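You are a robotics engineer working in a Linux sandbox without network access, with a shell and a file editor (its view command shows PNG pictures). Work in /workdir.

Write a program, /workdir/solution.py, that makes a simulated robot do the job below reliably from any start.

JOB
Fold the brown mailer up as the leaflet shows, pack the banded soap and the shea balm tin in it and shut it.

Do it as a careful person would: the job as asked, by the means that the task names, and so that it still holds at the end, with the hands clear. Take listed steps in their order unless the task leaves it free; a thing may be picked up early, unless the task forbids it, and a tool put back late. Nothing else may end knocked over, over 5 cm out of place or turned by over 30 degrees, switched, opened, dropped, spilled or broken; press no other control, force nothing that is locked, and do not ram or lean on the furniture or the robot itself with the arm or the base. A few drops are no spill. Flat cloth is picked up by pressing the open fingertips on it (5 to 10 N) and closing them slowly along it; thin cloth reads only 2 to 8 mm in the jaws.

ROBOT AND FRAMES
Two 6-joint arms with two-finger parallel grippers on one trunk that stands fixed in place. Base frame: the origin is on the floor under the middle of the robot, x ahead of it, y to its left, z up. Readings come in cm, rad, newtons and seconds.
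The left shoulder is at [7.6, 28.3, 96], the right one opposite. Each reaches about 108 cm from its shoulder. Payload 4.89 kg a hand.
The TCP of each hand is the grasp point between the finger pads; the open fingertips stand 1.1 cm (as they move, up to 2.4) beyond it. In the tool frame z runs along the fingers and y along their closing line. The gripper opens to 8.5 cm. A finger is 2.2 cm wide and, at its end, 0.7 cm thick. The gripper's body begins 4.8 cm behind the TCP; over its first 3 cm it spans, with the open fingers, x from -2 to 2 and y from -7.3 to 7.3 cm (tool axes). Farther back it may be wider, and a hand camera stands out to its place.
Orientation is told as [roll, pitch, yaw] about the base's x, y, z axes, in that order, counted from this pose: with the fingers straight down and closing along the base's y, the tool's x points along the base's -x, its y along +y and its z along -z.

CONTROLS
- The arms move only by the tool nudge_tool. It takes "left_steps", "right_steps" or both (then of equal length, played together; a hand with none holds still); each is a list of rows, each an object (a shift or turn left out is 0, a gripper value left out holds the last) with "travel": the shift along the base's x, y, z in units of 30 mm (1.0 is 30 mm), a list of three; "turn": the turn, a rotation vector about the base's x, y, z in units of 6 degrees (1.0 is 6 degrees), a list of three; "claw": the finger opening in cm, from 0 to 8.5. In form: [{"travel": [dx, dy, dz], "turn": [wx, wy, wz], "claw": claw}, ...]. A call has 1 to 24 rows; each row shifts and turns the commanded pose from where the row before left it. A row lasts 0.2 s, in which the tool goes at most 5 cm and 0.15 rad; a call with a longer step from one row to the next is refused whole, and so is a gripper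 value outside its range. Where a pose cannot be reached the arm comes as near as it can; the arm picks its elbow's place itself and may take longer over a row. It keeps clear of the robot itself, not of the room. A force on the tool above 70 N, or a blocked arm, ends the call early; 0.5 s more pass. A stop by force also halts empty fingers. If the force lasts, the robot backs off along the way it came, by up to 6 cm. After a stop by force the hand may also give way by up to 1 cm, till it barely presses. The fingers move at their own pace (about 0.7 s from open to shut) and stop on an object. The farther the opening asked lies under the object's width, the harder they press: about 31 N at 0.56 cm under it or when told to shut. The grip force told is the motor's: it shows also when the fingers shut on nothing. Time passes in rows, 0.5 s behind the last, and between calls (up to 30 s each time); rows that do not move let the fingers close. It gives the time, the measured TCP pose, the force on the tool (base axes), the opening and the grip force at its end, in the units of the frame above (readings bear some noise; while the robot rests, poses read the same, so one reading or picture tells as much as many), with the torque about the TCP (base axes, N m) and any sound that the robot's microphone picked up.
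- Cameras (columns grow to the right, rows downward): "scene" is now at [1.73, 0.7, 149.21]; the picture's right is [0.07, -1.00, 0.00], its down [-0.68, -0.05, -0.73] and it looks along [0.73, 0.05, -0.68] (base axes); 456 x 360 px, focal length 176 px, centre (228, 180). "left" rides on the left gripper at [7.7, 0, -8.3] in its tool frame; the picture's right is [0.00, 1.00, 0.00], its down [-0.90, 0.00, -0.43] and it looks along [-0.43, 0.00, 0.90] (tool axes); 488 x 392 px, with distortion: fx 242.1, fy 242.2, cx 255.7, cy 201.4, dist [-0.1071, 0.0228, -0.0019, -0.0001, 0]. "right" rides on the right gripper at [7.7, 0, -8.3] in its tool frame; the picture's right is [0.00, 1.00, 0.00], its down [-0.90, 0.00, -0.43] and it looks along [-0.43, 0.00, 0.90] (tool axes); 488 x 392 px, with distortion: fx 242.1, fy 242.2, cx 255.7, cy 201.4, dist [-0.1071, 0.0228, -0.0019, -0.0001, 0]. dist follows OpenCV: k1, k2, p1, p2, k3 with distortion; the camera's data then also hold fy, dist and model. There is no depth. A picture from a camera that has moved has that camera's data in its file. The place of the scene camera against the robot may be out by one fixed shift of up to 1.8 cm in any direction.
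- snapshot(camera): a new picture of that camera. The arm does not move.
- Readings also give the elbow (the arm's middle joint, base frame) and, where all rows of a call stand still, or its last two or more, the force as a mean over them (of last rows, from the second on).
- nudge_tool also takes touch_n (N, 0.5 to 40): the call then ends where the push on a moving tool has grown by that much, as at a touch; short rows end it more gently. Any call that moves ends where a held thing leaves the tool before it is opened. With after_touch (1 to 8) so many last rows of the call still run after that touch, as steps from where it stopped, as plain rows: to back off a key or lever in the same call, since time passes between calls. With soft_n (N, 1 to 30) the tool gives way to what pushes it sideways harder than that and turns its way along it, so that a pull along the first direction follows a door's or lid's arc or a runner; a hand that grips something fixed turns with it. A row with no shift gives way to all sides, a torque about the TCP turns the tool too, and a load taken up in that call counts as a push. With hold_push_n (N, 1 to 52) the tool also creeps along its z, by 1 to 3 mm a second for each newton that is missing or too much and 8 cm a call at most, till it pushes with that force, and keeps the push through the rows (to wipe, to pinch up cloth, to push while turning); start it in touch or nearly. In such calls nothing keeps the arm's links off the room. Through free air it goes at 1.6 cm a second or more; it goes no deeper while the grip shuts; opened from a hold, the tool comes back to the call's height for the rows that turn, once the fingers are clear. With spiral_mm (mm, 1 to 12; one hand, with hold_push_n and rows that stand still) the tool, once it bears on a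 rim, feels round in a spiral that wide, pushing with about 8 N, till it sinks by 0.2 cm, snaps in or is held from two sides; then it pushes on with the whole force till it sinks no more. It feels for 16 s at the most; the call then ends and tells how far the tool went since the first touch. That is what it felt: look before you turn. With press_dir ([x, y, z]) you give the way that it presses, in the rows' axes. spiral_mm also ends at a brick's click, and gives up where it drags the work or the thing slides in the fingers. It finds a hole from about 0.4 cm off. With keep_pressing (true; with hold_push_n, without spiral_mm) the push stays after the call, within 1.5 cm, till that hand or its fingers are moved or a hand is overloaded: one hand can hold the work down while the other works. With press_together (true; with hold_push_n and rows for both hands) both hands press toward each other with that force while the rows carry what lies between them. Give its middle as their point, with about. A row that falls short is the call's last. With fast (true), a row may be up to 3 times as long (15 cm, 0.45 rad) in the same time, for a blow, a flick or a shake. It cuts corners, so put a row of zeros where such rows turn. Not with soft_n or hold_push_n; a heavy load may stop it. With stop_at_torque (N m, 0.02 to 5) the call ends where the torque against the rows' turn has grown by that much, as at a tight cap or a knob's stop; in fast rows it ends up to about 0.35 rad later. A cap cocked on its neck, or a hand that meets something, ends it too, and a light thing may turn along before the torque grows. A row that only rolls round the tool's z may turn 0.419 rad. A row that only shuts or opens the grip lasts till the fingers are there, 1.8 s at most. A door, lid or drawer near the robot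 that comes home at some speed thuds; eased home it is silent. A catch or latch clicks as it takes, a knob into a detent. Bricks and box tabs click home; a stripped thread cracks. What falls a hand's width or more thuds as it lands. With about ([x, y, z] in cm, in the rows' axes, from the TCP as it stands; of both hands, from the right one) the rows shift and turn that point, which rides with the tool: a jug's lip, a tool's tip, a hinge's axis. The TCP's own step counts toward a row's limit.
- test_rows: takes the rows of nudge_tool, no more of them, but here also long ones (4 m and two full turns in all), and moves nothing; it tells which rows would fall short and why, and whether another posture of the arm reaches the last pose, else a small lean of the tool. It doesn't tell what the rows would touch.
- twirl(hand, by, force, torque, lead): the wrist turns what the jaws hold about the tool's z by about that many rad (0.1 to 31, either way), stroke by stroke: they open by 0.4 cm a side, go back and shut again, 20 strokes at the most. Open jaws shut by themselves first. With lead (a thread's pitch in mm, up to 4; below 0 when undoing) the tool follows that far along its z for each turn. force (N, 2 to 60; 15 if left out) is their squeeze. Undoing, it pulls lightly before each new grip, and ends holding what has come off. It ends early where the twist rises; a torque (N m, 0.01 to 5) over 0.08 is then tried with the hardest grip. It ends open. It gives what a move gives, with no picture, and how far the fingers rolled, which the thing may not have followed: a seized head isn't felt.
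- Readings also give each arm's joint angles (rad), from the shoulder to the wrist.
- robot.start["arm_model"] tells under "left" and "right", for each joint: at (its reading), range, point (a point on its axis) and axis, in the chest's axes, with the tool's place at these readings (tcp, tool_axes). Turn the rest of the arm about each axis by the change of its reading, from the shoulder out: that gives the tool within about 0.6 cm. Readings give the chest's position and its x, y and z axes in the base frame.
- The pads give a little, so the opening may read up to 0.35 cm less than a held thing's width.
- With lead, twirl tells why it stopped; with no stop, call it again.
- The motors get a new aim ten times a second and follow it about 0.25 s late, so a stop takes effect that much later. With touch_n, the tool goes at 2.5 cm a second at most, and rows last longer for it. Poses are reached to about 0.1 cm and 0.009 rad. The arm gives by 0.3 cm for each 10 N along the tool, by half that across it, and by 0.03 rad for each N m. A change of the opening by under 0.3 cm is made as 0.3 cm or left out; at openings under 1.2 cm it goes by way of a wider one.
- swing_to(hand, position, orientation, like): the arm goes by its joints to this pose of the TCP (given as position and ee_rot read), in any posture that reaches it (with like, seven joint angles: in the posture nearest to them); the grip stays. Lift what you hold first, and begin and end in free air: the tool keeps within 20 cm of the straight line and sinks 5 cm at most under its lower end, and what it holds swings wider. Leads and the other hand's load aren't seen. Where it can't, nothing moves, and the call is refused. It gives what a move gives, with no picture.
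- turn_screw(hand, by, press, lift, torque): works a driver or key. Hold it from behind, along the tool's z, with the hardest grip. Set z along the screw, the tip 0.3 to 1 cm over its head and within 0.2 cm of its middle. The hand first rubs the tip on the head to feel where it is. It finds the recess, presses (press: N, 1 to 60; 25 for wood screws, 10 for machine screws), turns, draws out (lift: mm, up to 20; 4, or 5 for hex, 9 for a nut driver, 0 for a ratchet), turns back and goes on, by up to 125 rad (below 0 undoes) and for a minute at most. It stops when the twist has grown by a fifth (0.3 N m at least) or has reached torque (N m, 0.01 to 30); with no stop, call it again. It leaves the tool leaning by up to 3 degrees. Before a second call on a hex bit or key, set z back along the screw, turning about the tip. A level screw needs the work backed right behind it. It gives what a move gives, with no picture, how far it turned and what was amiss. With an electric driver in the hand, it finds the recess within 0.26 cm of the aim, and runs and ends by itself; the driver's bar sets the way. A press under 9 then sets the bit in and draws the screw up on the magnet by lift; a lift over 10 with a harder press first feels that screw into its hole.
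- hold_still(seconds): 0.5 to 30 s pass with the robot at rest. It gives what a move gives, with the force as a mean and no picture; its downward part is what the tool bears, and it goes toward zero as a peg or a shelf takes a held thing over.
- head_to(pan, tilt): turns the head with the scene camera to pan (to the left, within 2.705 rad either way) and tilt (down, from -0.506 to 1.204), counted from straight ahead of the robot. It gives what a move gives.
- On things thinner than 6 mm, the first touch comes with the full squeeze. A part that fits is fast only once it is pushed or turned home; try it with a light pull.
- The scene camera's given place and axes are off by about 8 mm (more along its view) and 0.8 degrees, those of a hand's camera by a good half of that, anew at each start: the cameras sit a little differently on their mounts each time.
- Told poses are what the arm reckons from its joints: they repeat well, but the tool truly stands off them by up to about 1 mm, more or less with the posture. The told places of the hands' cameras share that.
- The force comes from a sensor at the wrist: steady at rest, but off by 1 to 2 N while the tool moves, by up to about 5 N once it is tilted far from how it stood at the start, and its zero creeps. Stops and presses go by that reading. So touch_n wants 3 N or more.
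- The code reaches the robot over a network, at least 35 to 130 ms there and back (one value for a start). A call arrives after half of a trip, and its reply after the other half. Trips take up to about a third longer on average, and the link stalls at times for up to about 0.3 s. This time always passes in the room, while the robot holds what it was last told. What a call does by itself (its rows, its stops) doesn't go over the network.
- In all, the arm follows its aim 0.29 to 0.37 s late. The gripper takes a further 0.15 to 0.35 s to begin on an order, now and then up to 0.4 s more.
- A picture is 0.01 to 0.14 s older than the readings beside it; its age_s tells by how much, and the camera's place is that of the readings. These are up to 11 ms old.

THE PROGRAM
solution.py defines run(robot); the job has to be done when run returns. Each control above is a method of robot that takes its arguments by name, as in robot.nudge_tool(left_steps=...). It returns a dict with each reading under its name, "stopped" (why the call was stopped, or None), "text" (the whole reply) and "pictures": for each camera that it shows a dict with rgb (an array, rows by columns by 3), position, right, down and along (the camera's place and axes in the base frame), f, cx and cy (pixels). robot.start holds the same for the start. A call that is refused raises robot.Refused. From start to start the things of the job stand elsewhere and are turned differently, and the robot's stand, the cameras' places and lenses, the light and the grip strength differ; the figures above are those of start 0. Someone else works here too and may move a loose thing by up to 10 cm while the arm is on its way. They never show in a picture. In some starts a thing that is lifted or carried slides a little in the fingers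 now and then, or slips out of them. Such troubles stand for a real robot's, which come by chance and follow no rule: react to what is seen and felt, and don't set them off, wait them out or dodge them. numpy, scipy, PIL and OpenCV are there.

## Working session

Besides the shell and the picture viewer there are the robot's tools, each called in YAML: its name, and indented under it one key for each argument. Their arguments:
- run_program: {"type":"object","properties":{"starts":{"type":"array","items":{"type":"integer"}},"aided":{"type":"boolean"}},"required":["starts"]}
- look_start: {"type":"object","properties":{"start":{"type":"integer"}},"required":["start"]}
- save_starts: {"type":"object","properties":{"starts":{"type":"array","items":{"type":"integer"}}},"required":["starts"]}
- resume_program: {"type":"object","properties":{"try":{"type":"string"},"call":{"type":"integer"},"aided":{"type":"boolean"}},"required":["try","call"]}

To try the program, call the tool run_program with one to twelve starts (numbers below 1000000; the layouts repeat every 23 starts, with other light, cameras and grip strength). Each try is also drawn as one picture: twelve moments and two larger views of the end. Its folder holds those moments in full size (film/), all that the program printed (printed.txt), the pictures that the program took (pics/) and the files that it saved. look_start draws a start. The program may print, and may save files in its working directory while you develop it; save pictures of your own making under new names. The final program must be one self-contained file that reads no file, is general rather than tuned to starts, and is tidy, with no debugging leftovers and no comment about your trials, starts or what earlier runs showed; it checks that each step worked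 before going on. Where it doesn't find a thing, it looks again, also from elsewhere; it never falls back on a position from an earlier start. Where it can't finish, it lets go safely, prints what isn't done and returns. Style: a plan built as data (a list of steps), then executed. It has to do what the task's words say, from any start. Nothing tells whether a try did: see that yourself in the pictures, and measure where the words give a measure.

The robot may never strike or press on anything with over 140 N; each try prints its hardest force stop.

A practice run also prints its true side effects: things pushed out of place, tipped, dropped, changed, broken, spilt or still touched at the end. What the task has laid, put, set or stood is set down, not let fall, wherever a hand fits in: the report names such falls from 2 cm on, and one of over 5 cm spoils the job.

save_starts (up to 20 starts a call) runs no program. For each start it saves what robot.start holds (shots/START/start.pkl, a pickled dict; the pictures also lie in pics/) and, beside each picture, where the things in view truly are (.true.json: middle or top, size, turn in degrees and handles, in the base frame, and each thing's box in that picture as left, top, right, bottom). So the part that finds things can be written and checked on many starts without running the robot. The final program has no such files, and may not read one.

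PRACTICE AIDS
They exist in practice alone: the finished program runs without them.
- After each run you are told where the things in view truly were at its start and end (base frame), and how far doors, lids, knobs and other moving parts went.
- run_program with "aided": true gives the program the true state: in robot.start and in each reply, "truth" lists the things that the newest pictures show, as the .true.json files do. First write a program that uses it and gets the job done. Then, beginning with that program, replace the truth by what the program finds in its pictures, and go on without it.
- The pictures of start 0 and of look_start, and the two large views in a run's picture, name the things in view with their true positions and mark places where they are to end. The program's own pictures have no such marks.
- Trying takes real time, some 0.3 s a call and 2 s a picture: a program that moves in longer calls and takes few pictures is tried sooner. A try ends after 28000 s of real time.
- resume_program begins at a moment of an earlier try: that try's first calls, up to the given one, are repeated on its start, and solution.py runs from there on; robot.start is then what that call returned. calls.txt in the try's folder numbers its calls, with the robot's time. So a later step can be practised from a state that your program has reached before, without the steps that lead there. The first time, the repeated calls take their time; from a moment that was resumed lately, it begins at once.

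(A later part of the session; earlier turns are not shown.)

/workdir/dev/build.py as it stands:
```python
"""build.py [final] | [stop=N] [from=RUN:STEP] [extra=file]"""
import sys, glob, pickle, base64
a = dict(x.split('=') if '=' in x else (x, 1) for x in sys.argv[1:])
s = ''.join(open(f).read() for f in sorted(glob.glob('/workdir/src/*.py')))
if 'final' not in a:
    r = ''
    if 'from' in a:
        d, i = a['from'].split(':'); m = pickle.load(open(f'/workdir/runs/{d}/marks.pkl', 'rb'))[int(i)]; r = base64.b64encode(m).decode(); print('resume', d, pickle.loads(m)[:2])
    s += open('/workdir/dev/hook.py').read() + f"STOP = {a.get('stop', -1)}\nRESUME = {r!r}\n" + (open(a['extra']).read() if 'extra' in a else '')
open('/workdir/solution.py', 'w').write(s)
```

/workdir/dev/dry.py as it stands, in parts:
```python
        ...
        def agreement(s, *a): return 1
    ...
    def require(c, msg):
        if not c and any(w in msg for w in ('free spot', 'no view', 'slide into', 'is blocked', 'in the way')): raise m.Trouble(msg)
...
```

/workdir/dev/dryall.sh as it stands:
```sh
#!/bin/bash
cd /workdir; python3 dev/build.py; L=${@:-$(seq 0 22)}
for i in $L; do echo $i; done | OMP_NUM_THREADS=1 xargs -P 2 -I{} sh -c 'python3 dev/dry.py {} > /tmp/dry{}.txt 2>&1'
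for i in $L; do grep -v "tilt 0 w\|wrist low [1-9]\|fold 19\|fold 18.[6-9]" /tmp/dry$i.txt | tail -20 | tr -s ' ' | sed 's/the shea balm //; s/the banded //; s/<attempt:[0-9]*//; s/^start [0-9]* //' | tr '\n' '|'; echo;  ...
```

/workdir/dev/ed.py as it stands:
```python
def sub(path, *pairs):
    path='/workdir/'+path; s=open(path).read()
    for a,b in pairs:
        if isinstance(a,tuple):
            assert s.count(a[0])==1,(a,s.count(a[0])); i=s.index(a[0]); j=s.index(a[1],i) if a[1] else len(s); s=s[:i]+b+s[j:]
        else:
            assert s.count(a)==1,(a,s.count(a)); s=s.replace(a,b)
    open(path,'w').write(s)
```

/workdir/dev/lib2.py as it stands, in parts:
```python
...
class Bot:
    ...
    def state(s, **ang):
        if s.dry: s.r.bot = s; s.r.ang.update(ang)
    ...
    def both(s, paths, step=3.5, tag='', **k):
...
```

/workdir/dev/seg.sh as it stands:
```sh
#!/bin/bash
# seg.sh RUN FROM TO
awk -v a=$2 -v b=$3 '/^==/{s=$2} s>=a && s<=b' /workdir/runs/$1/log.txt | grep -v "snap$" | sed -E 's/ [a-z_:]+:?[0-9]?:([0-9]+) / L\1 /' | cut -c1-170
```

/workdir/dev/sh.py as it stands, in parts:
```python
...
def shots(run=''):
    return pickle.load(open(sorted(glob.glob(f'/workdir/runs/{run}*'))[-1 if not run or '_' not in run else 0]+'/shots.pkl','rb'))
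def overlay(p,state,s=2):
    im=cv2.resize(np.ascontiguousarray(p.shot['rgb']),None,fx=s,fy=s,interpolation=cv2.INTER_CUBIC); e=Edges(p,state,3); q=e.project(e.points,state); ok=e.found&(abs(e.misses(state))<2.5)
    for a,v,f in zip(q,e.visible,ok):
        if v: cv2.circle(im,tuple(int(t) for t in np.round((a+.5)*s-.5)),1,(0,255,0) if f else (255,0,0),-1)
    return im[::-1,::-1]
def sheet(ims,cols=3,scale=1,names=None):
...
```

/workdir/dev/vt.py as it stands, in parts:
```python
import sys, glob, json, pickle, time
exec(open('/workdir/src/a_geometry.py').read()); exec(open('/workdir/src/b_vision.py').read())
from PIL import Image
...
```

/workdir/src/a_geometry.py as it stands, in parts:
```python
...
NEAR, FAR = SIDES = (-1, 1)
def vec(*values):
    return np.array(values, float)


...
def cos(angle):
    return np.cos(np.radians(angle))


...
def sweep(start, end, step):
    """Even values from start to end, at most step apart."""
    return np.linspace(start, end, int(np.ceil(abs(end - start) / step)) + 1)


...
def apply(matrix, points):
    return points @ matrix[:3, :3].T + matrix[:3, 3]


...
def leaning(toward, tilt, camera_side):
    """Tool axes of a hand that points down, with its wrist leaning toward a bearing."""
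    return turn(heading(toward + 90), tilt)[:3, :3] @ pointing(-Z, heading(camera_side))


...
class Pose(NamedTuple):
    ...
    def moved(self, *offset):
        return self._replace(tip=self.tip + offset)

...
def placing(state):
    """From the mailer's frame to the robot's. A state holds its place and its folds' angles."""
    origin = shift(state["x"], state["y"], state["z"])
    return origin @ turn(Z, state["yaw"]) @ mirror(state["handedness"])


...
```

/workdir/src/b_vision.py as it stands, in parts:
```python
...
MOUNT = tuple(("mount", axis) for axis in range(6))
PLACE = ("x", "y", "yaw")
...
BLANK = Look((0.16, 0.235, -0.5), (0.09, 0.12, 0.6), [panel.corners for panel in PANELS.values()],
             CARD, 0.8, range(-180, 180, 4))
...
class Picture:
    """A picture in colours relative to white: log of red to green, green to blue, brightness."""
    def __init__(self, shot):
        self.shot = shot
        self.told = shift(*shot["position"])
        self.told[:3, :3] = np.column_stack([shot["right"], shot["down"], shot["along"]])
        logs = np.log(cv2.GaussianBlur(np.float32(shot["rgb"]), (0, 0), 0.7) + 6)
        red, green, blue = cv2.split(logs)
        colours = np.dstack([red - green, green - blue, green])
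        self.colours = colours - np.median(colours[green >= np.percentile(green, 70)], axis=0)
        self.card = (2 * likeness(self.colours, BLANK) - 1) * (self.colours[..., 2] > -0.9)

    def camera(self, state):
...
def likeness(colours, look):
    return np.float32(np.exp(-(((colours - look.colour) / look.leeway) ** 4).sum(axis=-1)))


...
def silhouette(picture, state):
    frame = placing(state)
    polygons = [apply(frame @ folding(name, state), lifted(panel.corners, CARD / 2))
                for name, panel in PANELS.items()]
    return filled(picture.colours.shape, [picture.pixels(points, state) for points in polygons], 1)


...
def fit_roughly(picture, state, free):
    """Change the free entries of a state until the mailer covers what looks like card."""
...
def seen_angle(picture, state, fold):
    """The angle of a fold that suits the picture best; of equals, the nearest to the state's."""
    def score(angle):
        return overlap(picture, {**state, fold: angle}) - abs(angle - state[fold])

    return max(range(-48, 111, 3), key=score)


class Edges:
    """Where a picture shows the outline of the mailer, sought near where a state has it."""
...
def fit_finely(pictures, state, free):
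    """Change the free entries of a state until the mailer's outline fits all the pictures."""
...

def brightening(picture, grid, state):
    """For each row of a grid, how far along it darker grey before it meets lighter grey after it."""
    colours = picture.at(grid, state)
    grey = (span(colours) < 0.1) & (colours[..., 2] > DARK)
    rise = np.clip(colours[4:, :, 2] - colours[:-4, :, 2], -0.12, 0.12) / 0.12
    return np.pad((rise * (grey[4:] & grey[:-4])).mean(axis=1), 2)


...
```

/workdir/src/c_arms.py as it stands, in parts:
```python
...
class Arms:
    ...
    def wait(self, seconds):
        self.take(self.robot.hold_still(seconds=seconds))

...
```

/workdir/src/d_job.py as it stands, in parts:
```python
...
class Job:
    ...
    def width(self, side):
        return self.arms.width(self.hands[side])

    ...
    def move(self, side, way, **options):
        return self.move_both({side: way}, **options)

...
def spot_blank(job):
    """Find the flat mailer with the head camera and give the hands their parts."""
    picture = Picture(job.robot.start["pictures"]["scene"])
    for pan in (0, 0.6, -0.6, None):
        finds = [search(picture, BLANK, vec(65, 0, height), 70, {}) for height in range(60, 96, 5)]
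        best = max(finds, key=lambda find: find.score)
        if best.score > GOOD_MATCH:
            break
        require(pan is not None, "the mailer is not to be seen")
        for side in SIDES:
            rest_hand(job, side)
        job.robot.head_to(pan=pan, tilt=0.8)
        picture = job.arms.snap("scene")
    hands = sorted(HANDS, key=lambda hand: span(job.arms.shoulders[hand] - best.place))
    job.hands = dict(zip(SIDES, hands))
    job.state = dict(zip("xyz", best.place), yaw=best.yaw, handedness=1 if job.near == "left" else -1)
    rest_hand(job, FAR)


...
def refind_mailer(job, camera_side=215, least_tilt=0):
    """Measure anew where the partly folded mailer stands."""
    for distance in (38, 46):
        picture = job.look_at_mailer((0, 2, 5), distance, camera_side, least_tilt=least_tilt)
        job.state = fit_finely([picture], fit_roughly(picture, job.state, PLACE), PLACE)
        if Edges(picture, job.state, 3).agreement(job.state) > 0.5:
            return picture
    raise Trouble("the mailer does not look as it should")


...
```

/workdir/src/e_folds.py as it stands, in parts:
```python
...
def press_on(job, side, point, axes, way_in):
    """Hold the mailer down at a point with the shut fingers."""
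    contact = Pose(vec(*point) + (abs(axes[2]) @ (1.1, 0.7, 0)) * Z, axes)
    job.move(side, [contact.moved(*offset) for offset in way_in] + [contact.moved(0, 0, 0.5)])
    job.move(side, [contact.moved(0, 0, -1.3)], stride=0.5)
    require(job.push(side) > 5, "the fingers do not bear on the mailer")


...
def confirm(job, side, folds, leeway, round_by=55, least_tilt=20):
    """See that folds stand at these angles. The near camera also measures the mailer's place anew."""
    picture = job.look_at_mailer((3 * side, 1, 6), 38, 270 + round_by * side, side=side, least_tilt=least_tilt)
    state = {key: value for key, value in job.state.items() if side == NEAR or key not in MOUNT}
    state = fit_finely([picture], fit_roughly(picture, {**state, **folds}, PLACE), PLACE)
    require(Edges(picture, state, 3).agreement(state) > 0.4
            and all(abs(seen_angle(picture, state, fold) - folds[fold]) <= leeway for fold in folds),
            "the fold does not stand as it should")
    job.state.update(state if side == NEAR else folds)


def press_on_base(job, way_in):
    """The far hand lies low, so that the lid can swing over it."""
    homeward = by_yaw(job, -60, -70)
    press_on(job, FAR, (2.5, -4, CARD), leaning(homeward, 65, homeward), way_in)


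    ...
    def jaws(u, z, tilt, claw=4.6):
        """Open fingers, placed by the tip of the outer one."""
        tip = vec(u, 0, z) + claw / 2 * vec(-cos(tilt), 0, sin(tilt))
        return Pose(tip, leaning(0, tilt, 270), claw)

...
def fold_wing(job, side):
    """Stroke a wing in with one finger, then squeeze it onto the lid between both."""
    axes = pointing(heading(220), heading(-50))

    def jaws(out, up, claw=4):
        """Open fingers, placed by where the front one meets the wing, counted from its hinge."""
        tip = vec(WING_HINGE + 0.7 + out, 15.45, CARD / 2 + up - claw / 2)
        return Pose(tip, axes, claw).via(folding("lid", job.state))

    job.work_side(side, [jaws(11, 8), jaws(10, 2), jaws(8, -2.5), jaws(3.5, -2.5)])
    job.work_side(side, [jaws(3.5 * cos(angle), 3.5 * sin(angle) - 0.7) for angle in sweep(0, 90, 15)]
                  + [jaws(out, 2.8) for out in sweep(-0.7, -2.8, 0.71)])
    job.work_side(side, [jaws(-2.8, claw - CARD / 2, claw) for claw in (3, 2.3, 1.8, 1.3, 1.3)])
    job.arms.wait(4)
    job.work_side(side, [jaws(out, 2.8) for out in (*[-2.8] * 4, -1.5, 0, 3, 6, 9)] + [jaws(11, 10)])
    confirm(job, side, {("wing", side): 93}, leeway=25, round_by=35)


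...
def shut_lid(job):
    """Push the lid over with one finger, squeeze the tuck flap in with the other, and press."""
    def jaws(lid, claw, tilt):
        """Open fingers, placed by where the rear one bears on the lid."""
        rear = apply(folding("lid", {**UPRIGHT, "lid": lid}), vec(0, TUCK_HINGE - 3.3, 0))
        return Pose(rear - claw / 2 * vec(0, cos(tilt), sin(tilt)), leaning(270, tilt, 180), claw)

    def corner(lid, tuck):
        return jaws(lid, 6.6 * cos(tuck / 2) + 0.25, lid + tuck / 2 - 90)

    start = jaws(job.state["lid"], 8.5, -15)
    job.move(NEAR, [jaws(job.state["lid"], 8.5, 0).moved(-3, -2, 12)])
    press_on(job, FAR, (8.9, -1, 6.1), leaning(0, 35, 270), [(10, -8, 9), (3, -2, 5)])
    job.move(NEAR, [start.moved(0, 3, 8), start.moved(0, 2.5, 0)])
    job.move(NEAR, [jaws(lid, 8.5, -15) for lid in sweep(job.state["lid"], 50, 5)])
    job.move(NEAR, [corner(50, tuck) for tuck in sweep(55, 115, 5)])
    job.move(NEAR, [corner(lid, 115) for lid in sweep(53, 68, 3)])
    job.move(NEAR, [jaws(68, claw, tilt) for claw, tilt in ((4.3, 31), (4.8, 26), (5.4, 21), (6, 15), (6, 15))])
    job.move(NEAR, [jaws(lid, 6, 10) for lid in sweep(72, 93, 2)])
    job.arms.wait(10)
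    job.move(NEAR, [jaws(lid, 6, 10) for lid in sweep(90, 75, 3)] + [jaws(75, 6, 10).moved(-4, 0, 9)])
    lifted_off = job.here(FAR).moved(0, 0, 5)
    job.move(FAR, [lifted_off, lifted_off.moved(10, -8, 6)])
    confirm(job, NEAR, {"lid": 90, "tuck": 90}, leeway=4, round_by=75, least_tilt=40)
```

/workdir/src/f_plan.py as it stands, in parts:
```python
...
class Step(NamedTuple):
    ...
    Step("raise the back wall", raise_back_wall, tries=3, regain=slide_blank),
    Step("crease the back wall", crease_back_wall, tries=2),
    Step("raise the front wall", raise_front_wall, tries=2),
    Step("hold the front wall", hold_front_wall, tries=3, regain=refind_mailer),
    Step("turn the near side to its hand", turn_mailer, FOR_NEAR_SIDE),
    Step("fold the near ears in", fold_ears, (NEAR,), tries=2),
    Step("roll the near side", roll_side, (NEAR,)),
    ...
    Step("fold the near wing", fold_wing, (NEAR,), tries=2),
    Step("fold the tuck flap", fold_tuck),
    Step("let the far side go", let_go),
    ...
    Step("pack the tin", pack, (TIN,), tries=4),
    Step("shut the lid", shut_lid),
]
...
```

```bash
cd /workdir && cat > /tmp/e.py <<'EOF'
exec(open('/workdir/dev/ed.py').read())
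sub('src/e_folds.py', ('0.7 + out, 15.45,', '0.7 + out, 13.3,'),
 ('''    """Stroke a wing in with one finger, then squeeze it onto the lid between both."""''', '''    """Stroke a wing in with one finger, then squeeze it onto the lid between both.

    The finger works low down, where it has little leverage on the lid's own hinge."""'''))
EOF
python3 /tmp/e.py; cat > dev/split.py <<'EOF'

_ws = Job.work_side
def _split(job, side, way, **k):
    if sys._getframe(1).f_code.co_name == 'fold_wing' and len(way) == 10 and way[0].tip[0] > 10:
        for p in way: _ws(job, side, [p], **k)
    else: return _ws(job, side, way, **k)
Job.work_side = _split
EOF
python3 dev/build.py from=048_start7:19 extra=dev/split.py
python3 - <<'EOF'
exec(open('dev/sh.py').read())
S=shots('048_start7'); C=[s for s in S if s['who'][1].startswith('confirm')]
sheet([s['shot']['rgb'][::-1,::-1] for s in C],4,0.8,[s['n'] for s in C])
EOF
```

```text
resume 048_start7 ('fold the far wing', 157)
```

View /workdir/v/a.png

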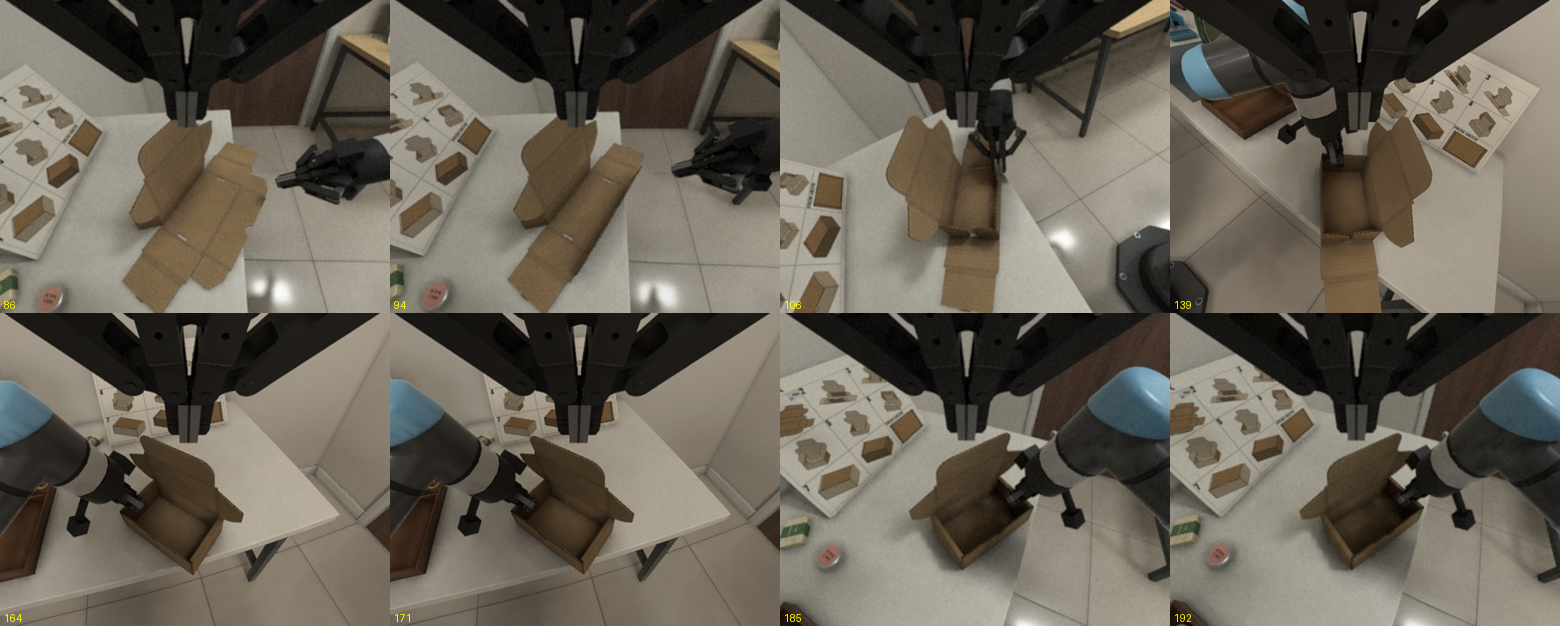

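resume_program:
  try: "048_start7"
  call: 157
  aided: true

```text
start 7: the program ran to its end; ended at 591 s after 80 calls; force stops 0; side effects: none; picture: runs/049_start7/film.png
truly, at the start (base frame, cm): brown mailer middle [73.8, 17.9, 74.1], turned -38.0 degrees; banded soap middle [104.8, 5.3, 75.0], turned 147.0 degrees; brown mailer inside top [74.0, 18.2, 74.3], turned -38.0 degrees; shea balm tin middle [95.7, 0.6, 74.9], turned 22.0 degrees; brown mailer left inner wall middle [59.5, 29.1, 74.1], turned to -0.0 degrees (shut 90.0, open 0.0); brown mailer left wall top middle [62.0, 27.2, 74.1], turned to -0.0 degrees (shut 90.0, open 0.0); brown mailer left outer wall middle [64.5, 25.2, 74.1], turned to -0.0 degrees (shut 90.0, open 0.0); brown mailer left front ear middle [60.5, 18.3, 74.1], turned to -0.0 degrees (shut 90.0, open 0.0); brown mailer left back ear middle [70.2, 30.8, 74.1], turned to 0.0 degrees (shut 90.0, open 0.0); gift tray middle [53.0, 49.5, 75.4], turned -45.0 degrees; brown mailer left lid wing middle [76.0, 36.5, 74.1], turned to 0.0 degrees (shut 90.0, open 0.0); brown mailer front wall middle [68.8, 11.6, 74.1], turned to 0.0 degrees (shut 90.0, open 0.0); brown mailer back wall middle [78.8, 24.3, 74.1], turned to -0.0 degrees (shut 90.0, open 0.0); brown mailer right front ear middle [77.3, 5.1, 74.1], turned to -0.0 degrees (shut 90.0, open 0.0); brown mailer lid middle [83.6, 30.5, 74.1], turned to -0.0 degrees (shut 90.0, open 0.0); brown mailer right outer wall middle [83.0, 10.7, 74.1], turned to -0.0 degrees (shut 90.0, open 0.0)
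truly, at the end (base frame, cm): brown mailer middle [73.4, 15.5, 74.1], turned -72.0 degrees; banded soap middle [74.6, 12.1, 75.3], turned -163.0 degrees; brown mailer inside top [73.8, 15.6, 74.3], turned -72.0 degrees; shea balm tin middle [72.6, 18.7, 75.2], turned 51.0 degrees; brown mailer tuck flap middle [68.5, 13.9, 84.6], turned to 66.3 degrees (shut 90.0, open 0.0); brown mailer left lid wing middle [70.8, 22.6, 81.3], turned to 93.2 degrees (shut 90.0, open 0.0); brown mailer left wall top middle [70.7, 23.6, 79.9], turned to 92.6 degrees (shut 90.0, open 0.0); brown mailer lid middle [74.4, 15.8, 82.9], turned to 52.1 degrees (shut 90.0, open 0.0); brown mailer right lid wing middle [75.6, 8.2, 81.3], turned to 91.7 degrees (shut 90.0, open 0.0); brown mailer right wall top middle [76.1, 7.4, 80.0], turned to 89.2 degrees (shut 90.0, open 0.0); brown mailer left outer wall middle [70.6, 23.9, 77.1], turned to 89.5 degrees (shut 90.0, open 0.0); brown mailer front wall middle [68.6, 13.9, 77.0], turned to 90.9 degrees (shut 90.0, open 0.0); brown mailer right outer wall middle [76.2, 7.1, 77.1], turned to 89.5 degrees (shut 90.0, open 0.0); brown mailer back wall middle [78.2, 17.1, 77.1], turned to 91.1 degrees (shut 90.0, open 0.0); gift tray middle [53.0, 49.5, 75.4], turned -45.0 degrees
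truly, parts that move: brown mailer left inner wall turns from 90 (shut) to 0 (open) degrees: -0 at the start, -0 to 108.2 on the way, 86.7 at the end; brown mailer left wall top turns from 90 (shut) to 0 (open) degrees: -0 at the start, -0 to 98.6 on the way, 92.6 at the end; brown mailer left outer wall turns from 90 (shut) to 0 (open) degrees: -0 at the start, -0.2 to 90.5 on the way, 89.5 at the end; brown mailer left front ear turns from 90 (shut) to 0 (open) degrees: -0 at the start, -14.9 to 161.1 on the way, 89.5 at the end; brown mailer left back ear turns from 90 (shut) to 0 (open) degrees: 0 at the start, -76.1 to 154.1 on the way, 89.5 at the end; brown mailer left lid wing turns from 90 (shut) to 0 (open) degrees: 0 at the start, -7.4 to 162 on the way, 93.2 at the end; brown mailer front wall turns from 90 (shut) to 0 (open) degrees: 0 at the start, -4.6 to 142 on the way, 90.9 at the end; brown mailer back wall turns from 90 (shut) to 0 (open) degrees: -0 at the start, -3.7 to 160.3 on the way, 91.1 at the end
shut the lid: the fold does not stand as it should
```

```bash
cd /workdir && dev/seg.sh $(ls runs | tail -1) 19 30 | sed -E 's/ [nf]\[-?[0-2] -?[0-3] [6-9]\]//' | tr '\n' '|'
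```

```text
== 19 fold the far wing (call 157)|#158 L1520 F(11.9 9.9 7.6) w4.00 OFF(-0.0 -0.3 y-0 t0) soap(-42.5 8.6 1.0 y91 t0) tin(-33.1 1.2 0.9 y137 t0) F=90 B=89 L=-8 lo=90 lt=94 li=86 rt=89 lfe=90 lbe=9|#159 L1520 F(5.6 4.7 8.4) w4.00 ro=90 ri=90 rw=139|#160 L1520 F(5.6 5.0 8.4) w1.33 L=-10 rw=160|#161 L1323|#162 L1520 F(19.4 -2.4 9.4) w4.00 rw=92|#163 L685 F(9.0 -5.4 31.2) rfe=89|== 20 slide the mailer back onto the table (call 164)|#165 L1148 N(-9.5 -2.0 3.2) w0.96 OFF(-1.7 1.2 y20 t0)|== 21 let the near side go (call 165)|#166 L1134 N(-8.5 -0.7 3.2) w0.96 OFF(-0.1 -0.4 y-0 t0)|#167 L1135 N(-8.5 -0.8 3.3) w3.97 lt=93|#168 L1137 N(-20.5 -9.1 11.5) w3.97|== 22 hold the far side (call 168)|#169 L1520 F(8.4 -0.7 3.2) w4.00|#170 L1520 F(8.5 -0.7 3.2) w0.96|#171 L1520 F(8.4 -0.7 3.2) w0.96|== 23 fold the near wing (call 171)|#172 L1520 N(-11.9 10.0 7.5) w3.97|#173 L1520 N(-5.7 4.7 8.4) w4.00 L=-7 lw=139|#174 L1520 N(-5.7 5.1 8.3) w1.36 n[-0 -3 1] L=-10 lw=162|#175 L1323|#176 L1520 N(-19.5 -2.3 9.4) w3.97 lw=93|#177 L685 N(-7.9 -6.1 31.1)|== 24 fold the tuck flap (call 178)|#179 L1336 N(-4.1 6.8 17.8) w6.08 OFF(0.0 -0.3 y2 t0)|#180 L1337 N(-4.0 6.7 17.8) w0.31|#181 L1339 N(-4.1 11.2 13.5) w0.31 n[2 -1 3] f[-3 0 7] OFF(-0.0 -0.1 y1 t0) B=86 L=-46 T=106|#182 L1340 f[-3 1 7]|#183 L1341 N(-4.0 8.1 16.5) w0.31 B=89 L=-26 T=63|#184 L1343 N(-4.0 3.9 22.1) w4.00 f[-3 0 6] T=61|#185 L685 N(-7.4 -6.6 31.1)|== 25 let the far side go (call 186)|#187 L1134 F(8.6 -0.4 3.2) w0.96|#188 L1135 F(8.6 -0.4 3.3) w3.97|#189 L1137 F(20.6 -8.7 11.5) w3.97|== 26 make room for packing (call 189)|#190 L705 F(29.7 -44.4 27.9)|== 27 pack the soap (call 190)|#191 L685 N(-0.1 2.5 31.5)|#193 L685 N(-35.8 22.7 16.8)|#195 L938 N(-35.9 20.4 5.2) w7.81|#196 L939 N(-35.9 20.4 1.2) w7.81|#197 L941 N(-35.9 20.4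 0.4) w4.99|#199 L953 N(-0.6 -1.9 8.5) w4.99 soap(-0.8 -2.0 9.0 y89 t10)|#200 L953 N(2.0 0.2 7.0) w4.99 soap(1.8 0.1 7.6 y89 t12)|#201 L955 N(3.3 0.1 1.2) w4.99 soap(3.1 0.0 1.8 y89 t12) touch|#202 L958 N(3.2 0.1 1.4) w6.04 soap(3.1 0.0 1.3 y89 t0)|#203 L959 N(1.4 0.2 10.2) w6.04|#204 L1008 N(1.4 -2.8 13.2) w6.04|#205 L685 N(-0.0 2.5 31.6)|== 28 pack the tin (call 206)|#207 L685 N(-0.0 2.5 31.6)|#209 L685 N(-29.0 12.7 16.7)|#211 L938 N(-29.4 10.4 5.2) w7.47|#212 L939 N(-29.5 10.4 1.1) w7.47|#213 L941 N(-29.4 10.4 0.4) w4.59|#215 L953 N(-2.0 0.2 7.1) w4.59 tin(-2.0 0.1 7.6 y123 t12)|#216 L955 N(-3.4 0.3 1.1) w4.59 tin(-3.2 0.1 1.6 y123 t12) touch|#217 L958 N(-3.3 0.3 1.3) w5.55 soap(3.6 0.0 1.3 y89 t0) tin(-3.2 0.1 1.2 y123 t0)|#218 L959 N(-1.4 0.3 10.2) w5.55|#219 L1008 N(-1.4 -2.7 13.1) w5.55|#220 L685 N(0.0 2.4 31.7)|== 29 shut the lid (call 221)|#222 L1358 N(-3.0 1.9 23.9) w8.53|#223 L1108 F(8.9 -1.0 7.1)|#224 L1109 F(8.8 -1.0 5.9) f[1 -4 12]|#225 L1360 N(-0.0 6.5 13.1) w8.53 f[1 -4 12]|#226 L1361 N(-0.0 -3.9 11.5) w8.53 n[-0 1 4] f[1 -3 12] B=91 L=45|#227 L1362 N(-0.1 -1.4 10.2) w5.15 n[-1 8 3] f[1 -5 12] OFF(-0.1 -0.7 y4 t1) soap(3.4 -0.4 1.3 y92 t1) tin(-3.4 -0.6 1.3 y126 t1) L=33 T=116|#228 L1363 N(-0.1 -2.6 7.6) w4.03 n[-1 -1 3] f[0 -4 12] L=61 T=124|#229 L1364 N(-0.0 -3.8 7.9) w6.11 f[0 -3 13] T=86|#230 L1365 N(-0.0 -4.3 5.8) w6.20 n[-1 -0 10] f[-0 -3 12] L=85 T=55|#231 L1366 f[-0 -2 12] F=91|#232 L1367 N(-4.0 -4.2 16.3) w6.01 f[0 -2 12] L=52 T=66|#233 L1369 F(18.8 -9.0 16.2)|#234 L685 N(-12.0 -13.2 26.6)|PRINT shut the lid: the fold does not stand as it should|#236 L1420 F(18.8 -8.9 16.2) w2.01|#237 L1422 F(22.3 -9.0 26.1) w2.01|FAILED|end F=91 B=91 L=52 lo=90 lt=93 li=86 rt=89 lfe=90 lbe=90 rbe=89 lw=93 ro=90 ri=90 rw=92 rfe=89 T=66 real 420 s|
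```

```bash
cd /workdir && for r in 044_start8 045_start9 045_start23; do sed -n '/shut the lid/,$p' runs/$r/log.txt | sed -n 5,13p | cut -c1-130 | sed -E 's/ shut_l:[0-9]+//'; echo; done; grep "OFF\|^==" runs/048_start7/log.txt | sed -E 's/^(#[0-9]+ [a-z_]+).*(OFF\([^)]*\)).*/\1 \2/; s/^== ([0-9]+).*/=\1/' | tr '\n' ' '; ls runs/049_start7/film
```

```text
#218 N(0.1 6.5 13.0) w8.51 f[0 -4 15] T=63
#219 N(0.1 -3.9 11.5) w8.51 f[-0 -3 14] L=47 T=61
#220 N(0.1 -1.8 9.9) w3.80 n[-1 -2 3] f[-0 -2 14] L=48 T=110
#221 N(0.1 -2.5 7.6) w3.84 f[-0 -2 13] L=65
#222 N(0.1 -3.7 7.9) w6.12 n[-1 3 2] f[1 -2 13] L=64 T=104
#223 N(0.2 -4.4 5.4) w6.05 f[0 -2 14] L=90 T=89
#224 f[0 -1 13]
#225 N(-3.9 -4.1 16.3) w6.05 f[0 -1 13]
#226 F(18.9 -9.0 16.2)

#196 N(-0.0 6.5 13.0) w8.47 f[-0 -5 14] T=64
#197 N(-0.0 -4.0 11.5) w8.51 f[-1 -4 14] L=48 T=61
#198 N(0.0 -1.8 9.9) w3.85 f[-1 -3 13] L=49 T=109
#199 N(0.0 -2.6 7.6) w3.89 f[-1 -3 14] L=66
#200 N(-0.0 -3.8 8.0) w6.07 f[-1 -3 13] L=64 T=105
#201 N(0.0 -4.5 5.3) w6.03 f[-1 -3 14] L=91 T=89
#202 f[-1 -3 13]
#203 N(-4.0 -4.2 16.2) w6.03 f[-0 -2 13]
#204 F(18.9 -9.0 16.2)

#198 N(-0.0 6.4 13.1) w8.51 f[-1 -4 20]
#199 N(0.0 -4.0 11.6) w8.51 f[-1 -3 19] L=46
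#200 N(-0.0 -1.9 10.0) w3.84 n[-2 -3 4] f[-1 -2 18] L=48 T=110
#201 N(-0.0 -2.7 7.7) w3.84 n[-0 -3 6] f[-1 -2 18] L=65
#202 N(0.0 -3.9 8.0) w6.08 n[-2 2 4] f[-1 -2 19] T=104
#203 N(0.0 -4.6 5.4) w5.99 n[-0 -1 4] f[-1 -1 19] L=90 T=90
#204 f[-1 -1 19]
#205 N(-4.0 -4.3 16.4) w5.99 f[-0 -1 18]
#206 F(18.9 -9.0 16.3)

=0 #1 rest_h OFF(1.1 -2.8 y-2 t0) =1 #4 look OFF(-0.1 -0.4 y1 t0) #8 look OFF(-0.0 -0.1 y1 t0) =2 =3 =4 #53 slide_ OFF(5.6 -0.6 y-0 t0) #54 slide_ OFF(6.4 -0.7 y-0 t0) #57 slide_ OFF(-3.9 -3.3 y-17 t0) #58 slide_ OFF(-7.4 -5.0 y-29 t0) #61 slide_ OFF(0.3 2.2 y-8 t0) #65 slide_ OFF(1.2 0.4 y2 t0) =5 #69 raise_ OFF(-0.1 -0.1 y-0 t0) #70 raise_ OFF(0.1 -0.4 y1 t12) #72 raise_ OFF(-0.0 -0.3 y1 t9) #73 raise_ OFF(0.2 -0.4 y1 t0) #76 raise_ OFF(0.0 -0.5 y3 t0) =6 =7 #87 press_ OFF(-0.0 -0.1 y1 t0) #90 raise_ OFF(0.0 0.1 y2 t0) =8 #95 pinch OFF(-0.1 -0.2 y1 t0) #96 pinch OFF(0.0 0.1 y-0 t0) =9 =10 =11 #107 roll_s OFF(0.2 -0.4 y0 t6) #109 roll_s OFF(0.1 -0.2 y0 t0) #117 roll_s OFF(-0.1 -0.2 y0 t0) =12 =13 =14 #128 pinch OFF(0.1 -0.2 y0 t0) =15 #130 turn_m OFF(-0.7 -0.9 y-21 t0) =16 #131 fold_e OFF(0.1 -0.2 y1 t0) =17 #140 roll_s OFF(-0.0 -0.3 y-0 t7) #142 roll_s OFF(0.1 -0.2 y-0 t1) =18 =19 #159 fold_w OFF(-0.1 -0.6 y-1 t0) #165 fold_w OFF(-0.0 -0.4 y-0 t0) #166 fold_w OFF(-0.1 -0.6 y-1 t0) =20 #172 turn_m OFF(-1.7 1.1 y20 t0) =21 #173 let_go OFF(0.0 -0.5 y-0 t0) =22 =23 #180 fold_w OFF(0.1 -0.7 y2 t0) #184 look OFF(-0.1 -0.5 y1 t0) #187 fold_w OFF(0.1 -0.7 y2 t0) #190 fold_w OFF(-0.1 -0.6 y1 t0) 00_0s.png
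01_30s.png
02_55s.png
03_86s.png
04_110s.png
05_140s.png
06_180s.png
07_230s.png
08_295s.png
09_390s.png
10_488s.png
11_591s.png
```

```bash
cd /workdir && cat > dev/t6.py <<'EOF'
"""fit error on saved confirm/refind shots: t6.py RUN..."""
exec(open('/workdir/dev/sh.py').read())
NAMES={'front':'front wall','back':'back wall','lid':'lid','tuck':'tuck flap'}
def off(st,T):
    m=T['brown mailer']; return vec(*apply(np.linalg.inv(placing(st)),vec(*m['centre']))[:2],(m['yaw']-st['yaw']+180)%360-180)
if __name__=='__main__':
  ims=[];nm=[]
  for r in sys.argv[1:]:
    for s in shots(r):
        if not s['who'][1].startswith('refind_mailer') or 'brown mailer' not in s['truth']: continue
        p=Picture(s['shot']); st=s['state']; a=fit_roughly(p,st,PLACE); b=fit_finely([p],a,PLACE); e=Edges(p,b,3)
        print(r,s['n'],off(st,s['truth']),off(a,s['truth']),off(b,s['truth']),'agr %.2f'%e.agreement(b),e.found.sum(),e.visible.sum())
        if len(ims)<3: ims+=[overlay(p,b)[150:650,200:800],np.uint8(127+127*cv2.resize(p.card,None,fx=2,fy=2))[::-1,::-1][150:650,200:800]]
  sheet(ims,4,.65)
EOF
python3 dev/t6.py 049_start7
```

```text
049_start7 192 [ 0.11 -0.06  0.61] [ 0.11 -0.06  0.61] [ 0.01 -0.09  0.63] agr 0.87 167 187
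049_start7 206 [ 0.01 -0.09  0.63] [ 0.01 -0.09 -0.37] [ 0.   -0.07  0.67] agr 0.86 167 189
049_start7 208 [ 0.   -0.07  0.67] [ 0.   -0.07  0.67] [ 0.01 -0.08  0.59] agr 0.91 168 183
049_start7 221 [ 0.01 -0.08  0.59] [ 0.01 -0.08  0.59] [ 0.   -0.09  0.64] agr 0.90 168 184
```

View /workdir/v/a.png

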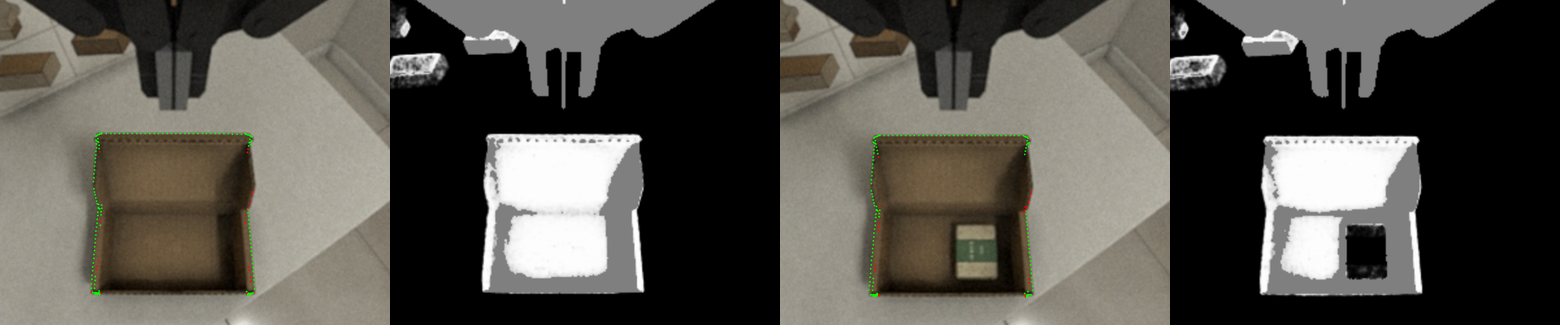

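```bash
cd /workdir && python3 - <<'EOF'
__name__='x'
exec(open('dev/t6.py').read())
for r,n in (('049_start7',192),('049_start7',164),('045_start9',None),('045_start23',None)):
    S=shots(r); s=[x for x in S if x['n']==n][0] if n else S[-1]
    p=Picture(s['shot']); st={**s['state'],**({} if n else {'lid':90,'tuck':90})}; m=cv2.erode(silhouette(p,st),np.ones((7,7)))>0.5; C=p.colours; out=cv2.dilate(silhouette(p,st),np.ones((15,15)))<.5; out[:270]=0
    t=''
    for lo in (-2.1,-1.8,-1.5,-1.2,-0.9,-.6):
        b=(C[...,2]>lo)&(C[...,2]<lo+.3)
        if (m&b).sum()>30: t+=' %.1f:%.2f,%.2f±%.2f'%(lo,*np.median(C[m&b],0)[:2],C[m&b][:,1].std())
    b=out&(C[...,2]<-1.2); print(r,t,'| robot',np.median(C[b],0),C[b].std(0))
EOF
```

```text
049_start7  -2.1:0.27,0.42±0.10 -1.8:0.22,0.34±0.08 -1.5:0.19,0.29±0.08 -1.2:0.17,0.25±0.04 -0.9:0.16,0.24±0.02 -0.6:0.16,0.24±0.02 | robot [ 0.   -0.01 -1.56] [0.04 0.05 0.32]
049_start7  -2.1:0.25,0.41±0.17 -1.8:0.20,0.30±0.12 -1.5:0.18,0.28±0.08 -1.2:0.16,0.25±0.05 -0.9:0.15,0.24±0.05 -0.6:0.15,0.24±0.03 | robot [ 0.01  0.01 -1.61] [0.02 0.03 0.28]
045_start9  -1.5:0.25,0.39±0.05 -1.2:0.20,0.31±0.03 -0.9:0.18,0.26±0.02 -0.6:0.19,0.27±0.01 | robot [ 0.02  0.02 -1.76] [0.06 0.04 0.37]
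045_start23  -1.2:0.20,0.30±0.02 -0.9:0.18,0.26±0.02 -0.6:0.19,0.27±0.01 | robot [ 0.02  0.02 -1.74] [0.06 0.04 0.36]
```

```bash
cd /workdir && cat > /tmp/e.py <<'EOF'
exec(open('/workdir/dev/ed.py').read())
sub('src/b_vision.py',
 ('''        self.card = (2 * likeness(self.colours, BLANK) - 1) * (self.colours[..., 2] > -0.9)
''', '''        redness, yellowness, brightness = cv2.split(self.colours)
        brown = (redness > 0.08) & (yellowness > np.maximum(redness, 0.13))
        self.card = np.where(brown, 1, -1 * (brightness > -1))
'''),
 ('def brightening(picture', '''def fit_mailer(picture, state):
    """Fit the mailer's place to a picture, and the lid's angle once the lid is up."""
    free = ("lid", *PLACE) if "lid" in state else PLACE
    return fit_finely([picture], fit_roughly(picture, state, free), free)


def brightening(picture'''))
sub('src/d_job.py', ('job.state = fit_finely([picture], fit_roughly(picture, job.state, PLACE), PLACE)', 'job.state = fit_mailer(picture, job.state)'))
sub('src/e_folds.py',
 (('    state = fit_finely([picture], fit_roughly(picture, {**state', '\n\ndef press_on_base'), '''    state = fit_mailer(picture, {**state, **folds})
    require(Edges(picture, state, 3).agreement(state) > 0.4, "the mailer does not look as it should")
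    job.state.update({key: state[key] for key in ("lid", *PLACE) if side == NEAR or key == "lid"})
    require(all(abs(seen_angle(picture, state, fold) - folds[fold]) <= leeway for fold in folds),
            "the fold does not stand as it should")
    job.state.update(folds, lid=state["lid"])
'''),
 (('    def corner(lid, tuck):', '    job.arms.wait(10)'), '''    def corner(lid, tuck):
        return jaws(lid, 6.6 * cos(tuck / 2) + 0.25, lid + tuck / 2 - 90)

    start = jaws(min(job.state["lid"], 0), 8.5, -15)
    job.move(NEAR, [jaws(-25, 8.5, 0).moved(-3, -2, 12)])
    press_on(job, FAR, (8.9, -1, 6.1), leaning(0, 35, 270), [(10, -8, 9), (3, -2, 5)])
    job.move(NEAR, [start.moved(0, 3, 8), start.moved(0, 2.5, 0)])
    job.move(NEAR, [start] + [jaws(lid, 8.5, -15) for lid in sweep(0, 54, 5)])
    job.move(NEAR, [jaws(54, claw, -15) for claw in np.repeat(sweep(8.1, 5.9, 0.45), 3)])
    job.move(NEAR, [corner(lid, tuck) for lid, tuck in np.linspace((54, 62), (51, 115), 22)])
    require(job.width(NEAR) < 4.4, "the tuck flap did not bend")
    job.move(NEAR, [corner(lid, 115) for lid in sweep(53, 68, 3)])
    job.move(NEAR, [jaws(*stage) for stage in np.linspace((69, 3.8, 30), (76, 6, 10), 10)])
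    job.move(NEAR, [jaws(lid, 6, 10) for lid in sweep(78, 93, 2)])
'''))
sub('src/f_plan.py', ('Step("shut the lid", shut_lid)', 'Step("shut the lid", shut_lid, tries=3, regain=refind_mailer)'))
EOF
python3 /tmp/e.py; cat > dev/t7.py <<'EOF'
"""replay confirm/refind on saved shots"""
__name__='x'
exec(open('/workdir/dev/t6.py').read())
for r in sys.argv[1:]:
    for s in shots(r):
        w=[x.split(':')[0] for x in s['who']]; T=s['truth']; st=s['state']; side=NEAR if s['near'] else FAR
        if w[1] not in ('confirm','refind_mailer') or 'brown mailer' not in T: continue
        folds={'crease_back_wall':{'back':96},'raise_front_wall':{'front':72,'back':93},'fold_ears':{('front ear',side):90,('back ear',side):90,'back':88},'fold_wing':{('wing',side):93},'fold_tuck':{'lid':-25,'tuck':60},'shut_lid':{'lid':90,'tuck':90}}.get(w[2],{})
        p=Picture(s['shot']); st={k:v for k,v in st.items() if side==NEAR or k not in MOUNT}; b=fit_mailer(p,{**st,**folds})
        def tr(f):
            n=NAMES.get(f) or ('left ' if f[1]*st['handedness']<0 else 'right ')+f[0].replace('wing','lid wing'); return T.get('brown mailer '+n,{}).get('now',999)
        print(r[:3],s['n'],w[2][:12],'NF'[side>0],off(b,T),'agr %.2f'%Edges(p,b,3).agreement(b),'L %.0f/%.0f'%(b['lid'],tr('lid')),*['%d/%.0f'%(seen_angle(p,b,f),tr(f)) for f in folds])
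EOF
python3 dev/t7.py 048_start7 049_start7
```

```text
048 86 crease_back_ N [-0.06 -0.06  0.63] agr 0.94 L -8/-8 96/96
048 94 raise_front_ N [-0.1  -0.27  0.84] agr 0.91 L -7/-8 75/76 93/94
048 106 fold_ears N [-0.13 -0.07  0.6 ] agr 0.91 L -10/-8 90/94 90/90 87/87
048 139 fold_ears F [-0.32 -0.25 -0.36] agr 0.96 L -7/-8 90/91 90/94 87/89
048 164 fold_wing F [-0.51  0.12  0.33] agr 0.86 L 10/8 9/999
048 171 fold_wing F [-0.52  0.13 -0.53] agr 0.87 L 11/9 9/999
048 185 fold_wing N [0.02 0.02 0.69] agr 0.76 L 11/10 9/999
048 192 fold_wing N [0.05 0.01 0.58] agr 0.77 L 11/10 9/999
049 164 fold_wing F [-0.49  0.1  -0.59] agr 0.91 L -9/-9 93/999
049 178 fold_wing N [ 0.01 -0.18  1.78] agr 0.92 L -10/-10 93/999
049 186 fold_tuck N [ 0.05 -0.14  1.64] agr 0.91 L -23/-25 -24/-25 60/61
049 192 lies_inside N [ 0.01 -0.15  0.64] agr 0.89 L -24/-25
049 206 lies_inside N [ 0.   -0.12  0.66] agr 0.88 L -24/-25
049 208 lies_inside N [ 0.   -0.15  0.58] agr 0.92 L -24/-25
049 221 lies_inside N [-0.   -0.15  0.64] agr 0.88 L -24/-25
049 235 shut_lid N [ 0.12  0.14 -0.71] agr 0.88 L 55/52 54/52 54/66
```

```bash
cd /workdir && dev/dryall.sh 4 12 21 9
```

```text
dry 4 left 232 calls 471 s shoulders [-46. -64.] [ 36. -86.]|
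dry 12 right 225 calls 463 s shoulders [ 53. -71.] [-23. -36.]|
#86 raise_front_wall:1250: left plate 1.7 w2|dry 21 right 236 calls 486 s shoulders [ 44. -67.] [-32. -32.]|
dry 9 left 226 calls 459 s shoulders [-38. -65.] [ 44. -87.]|
```

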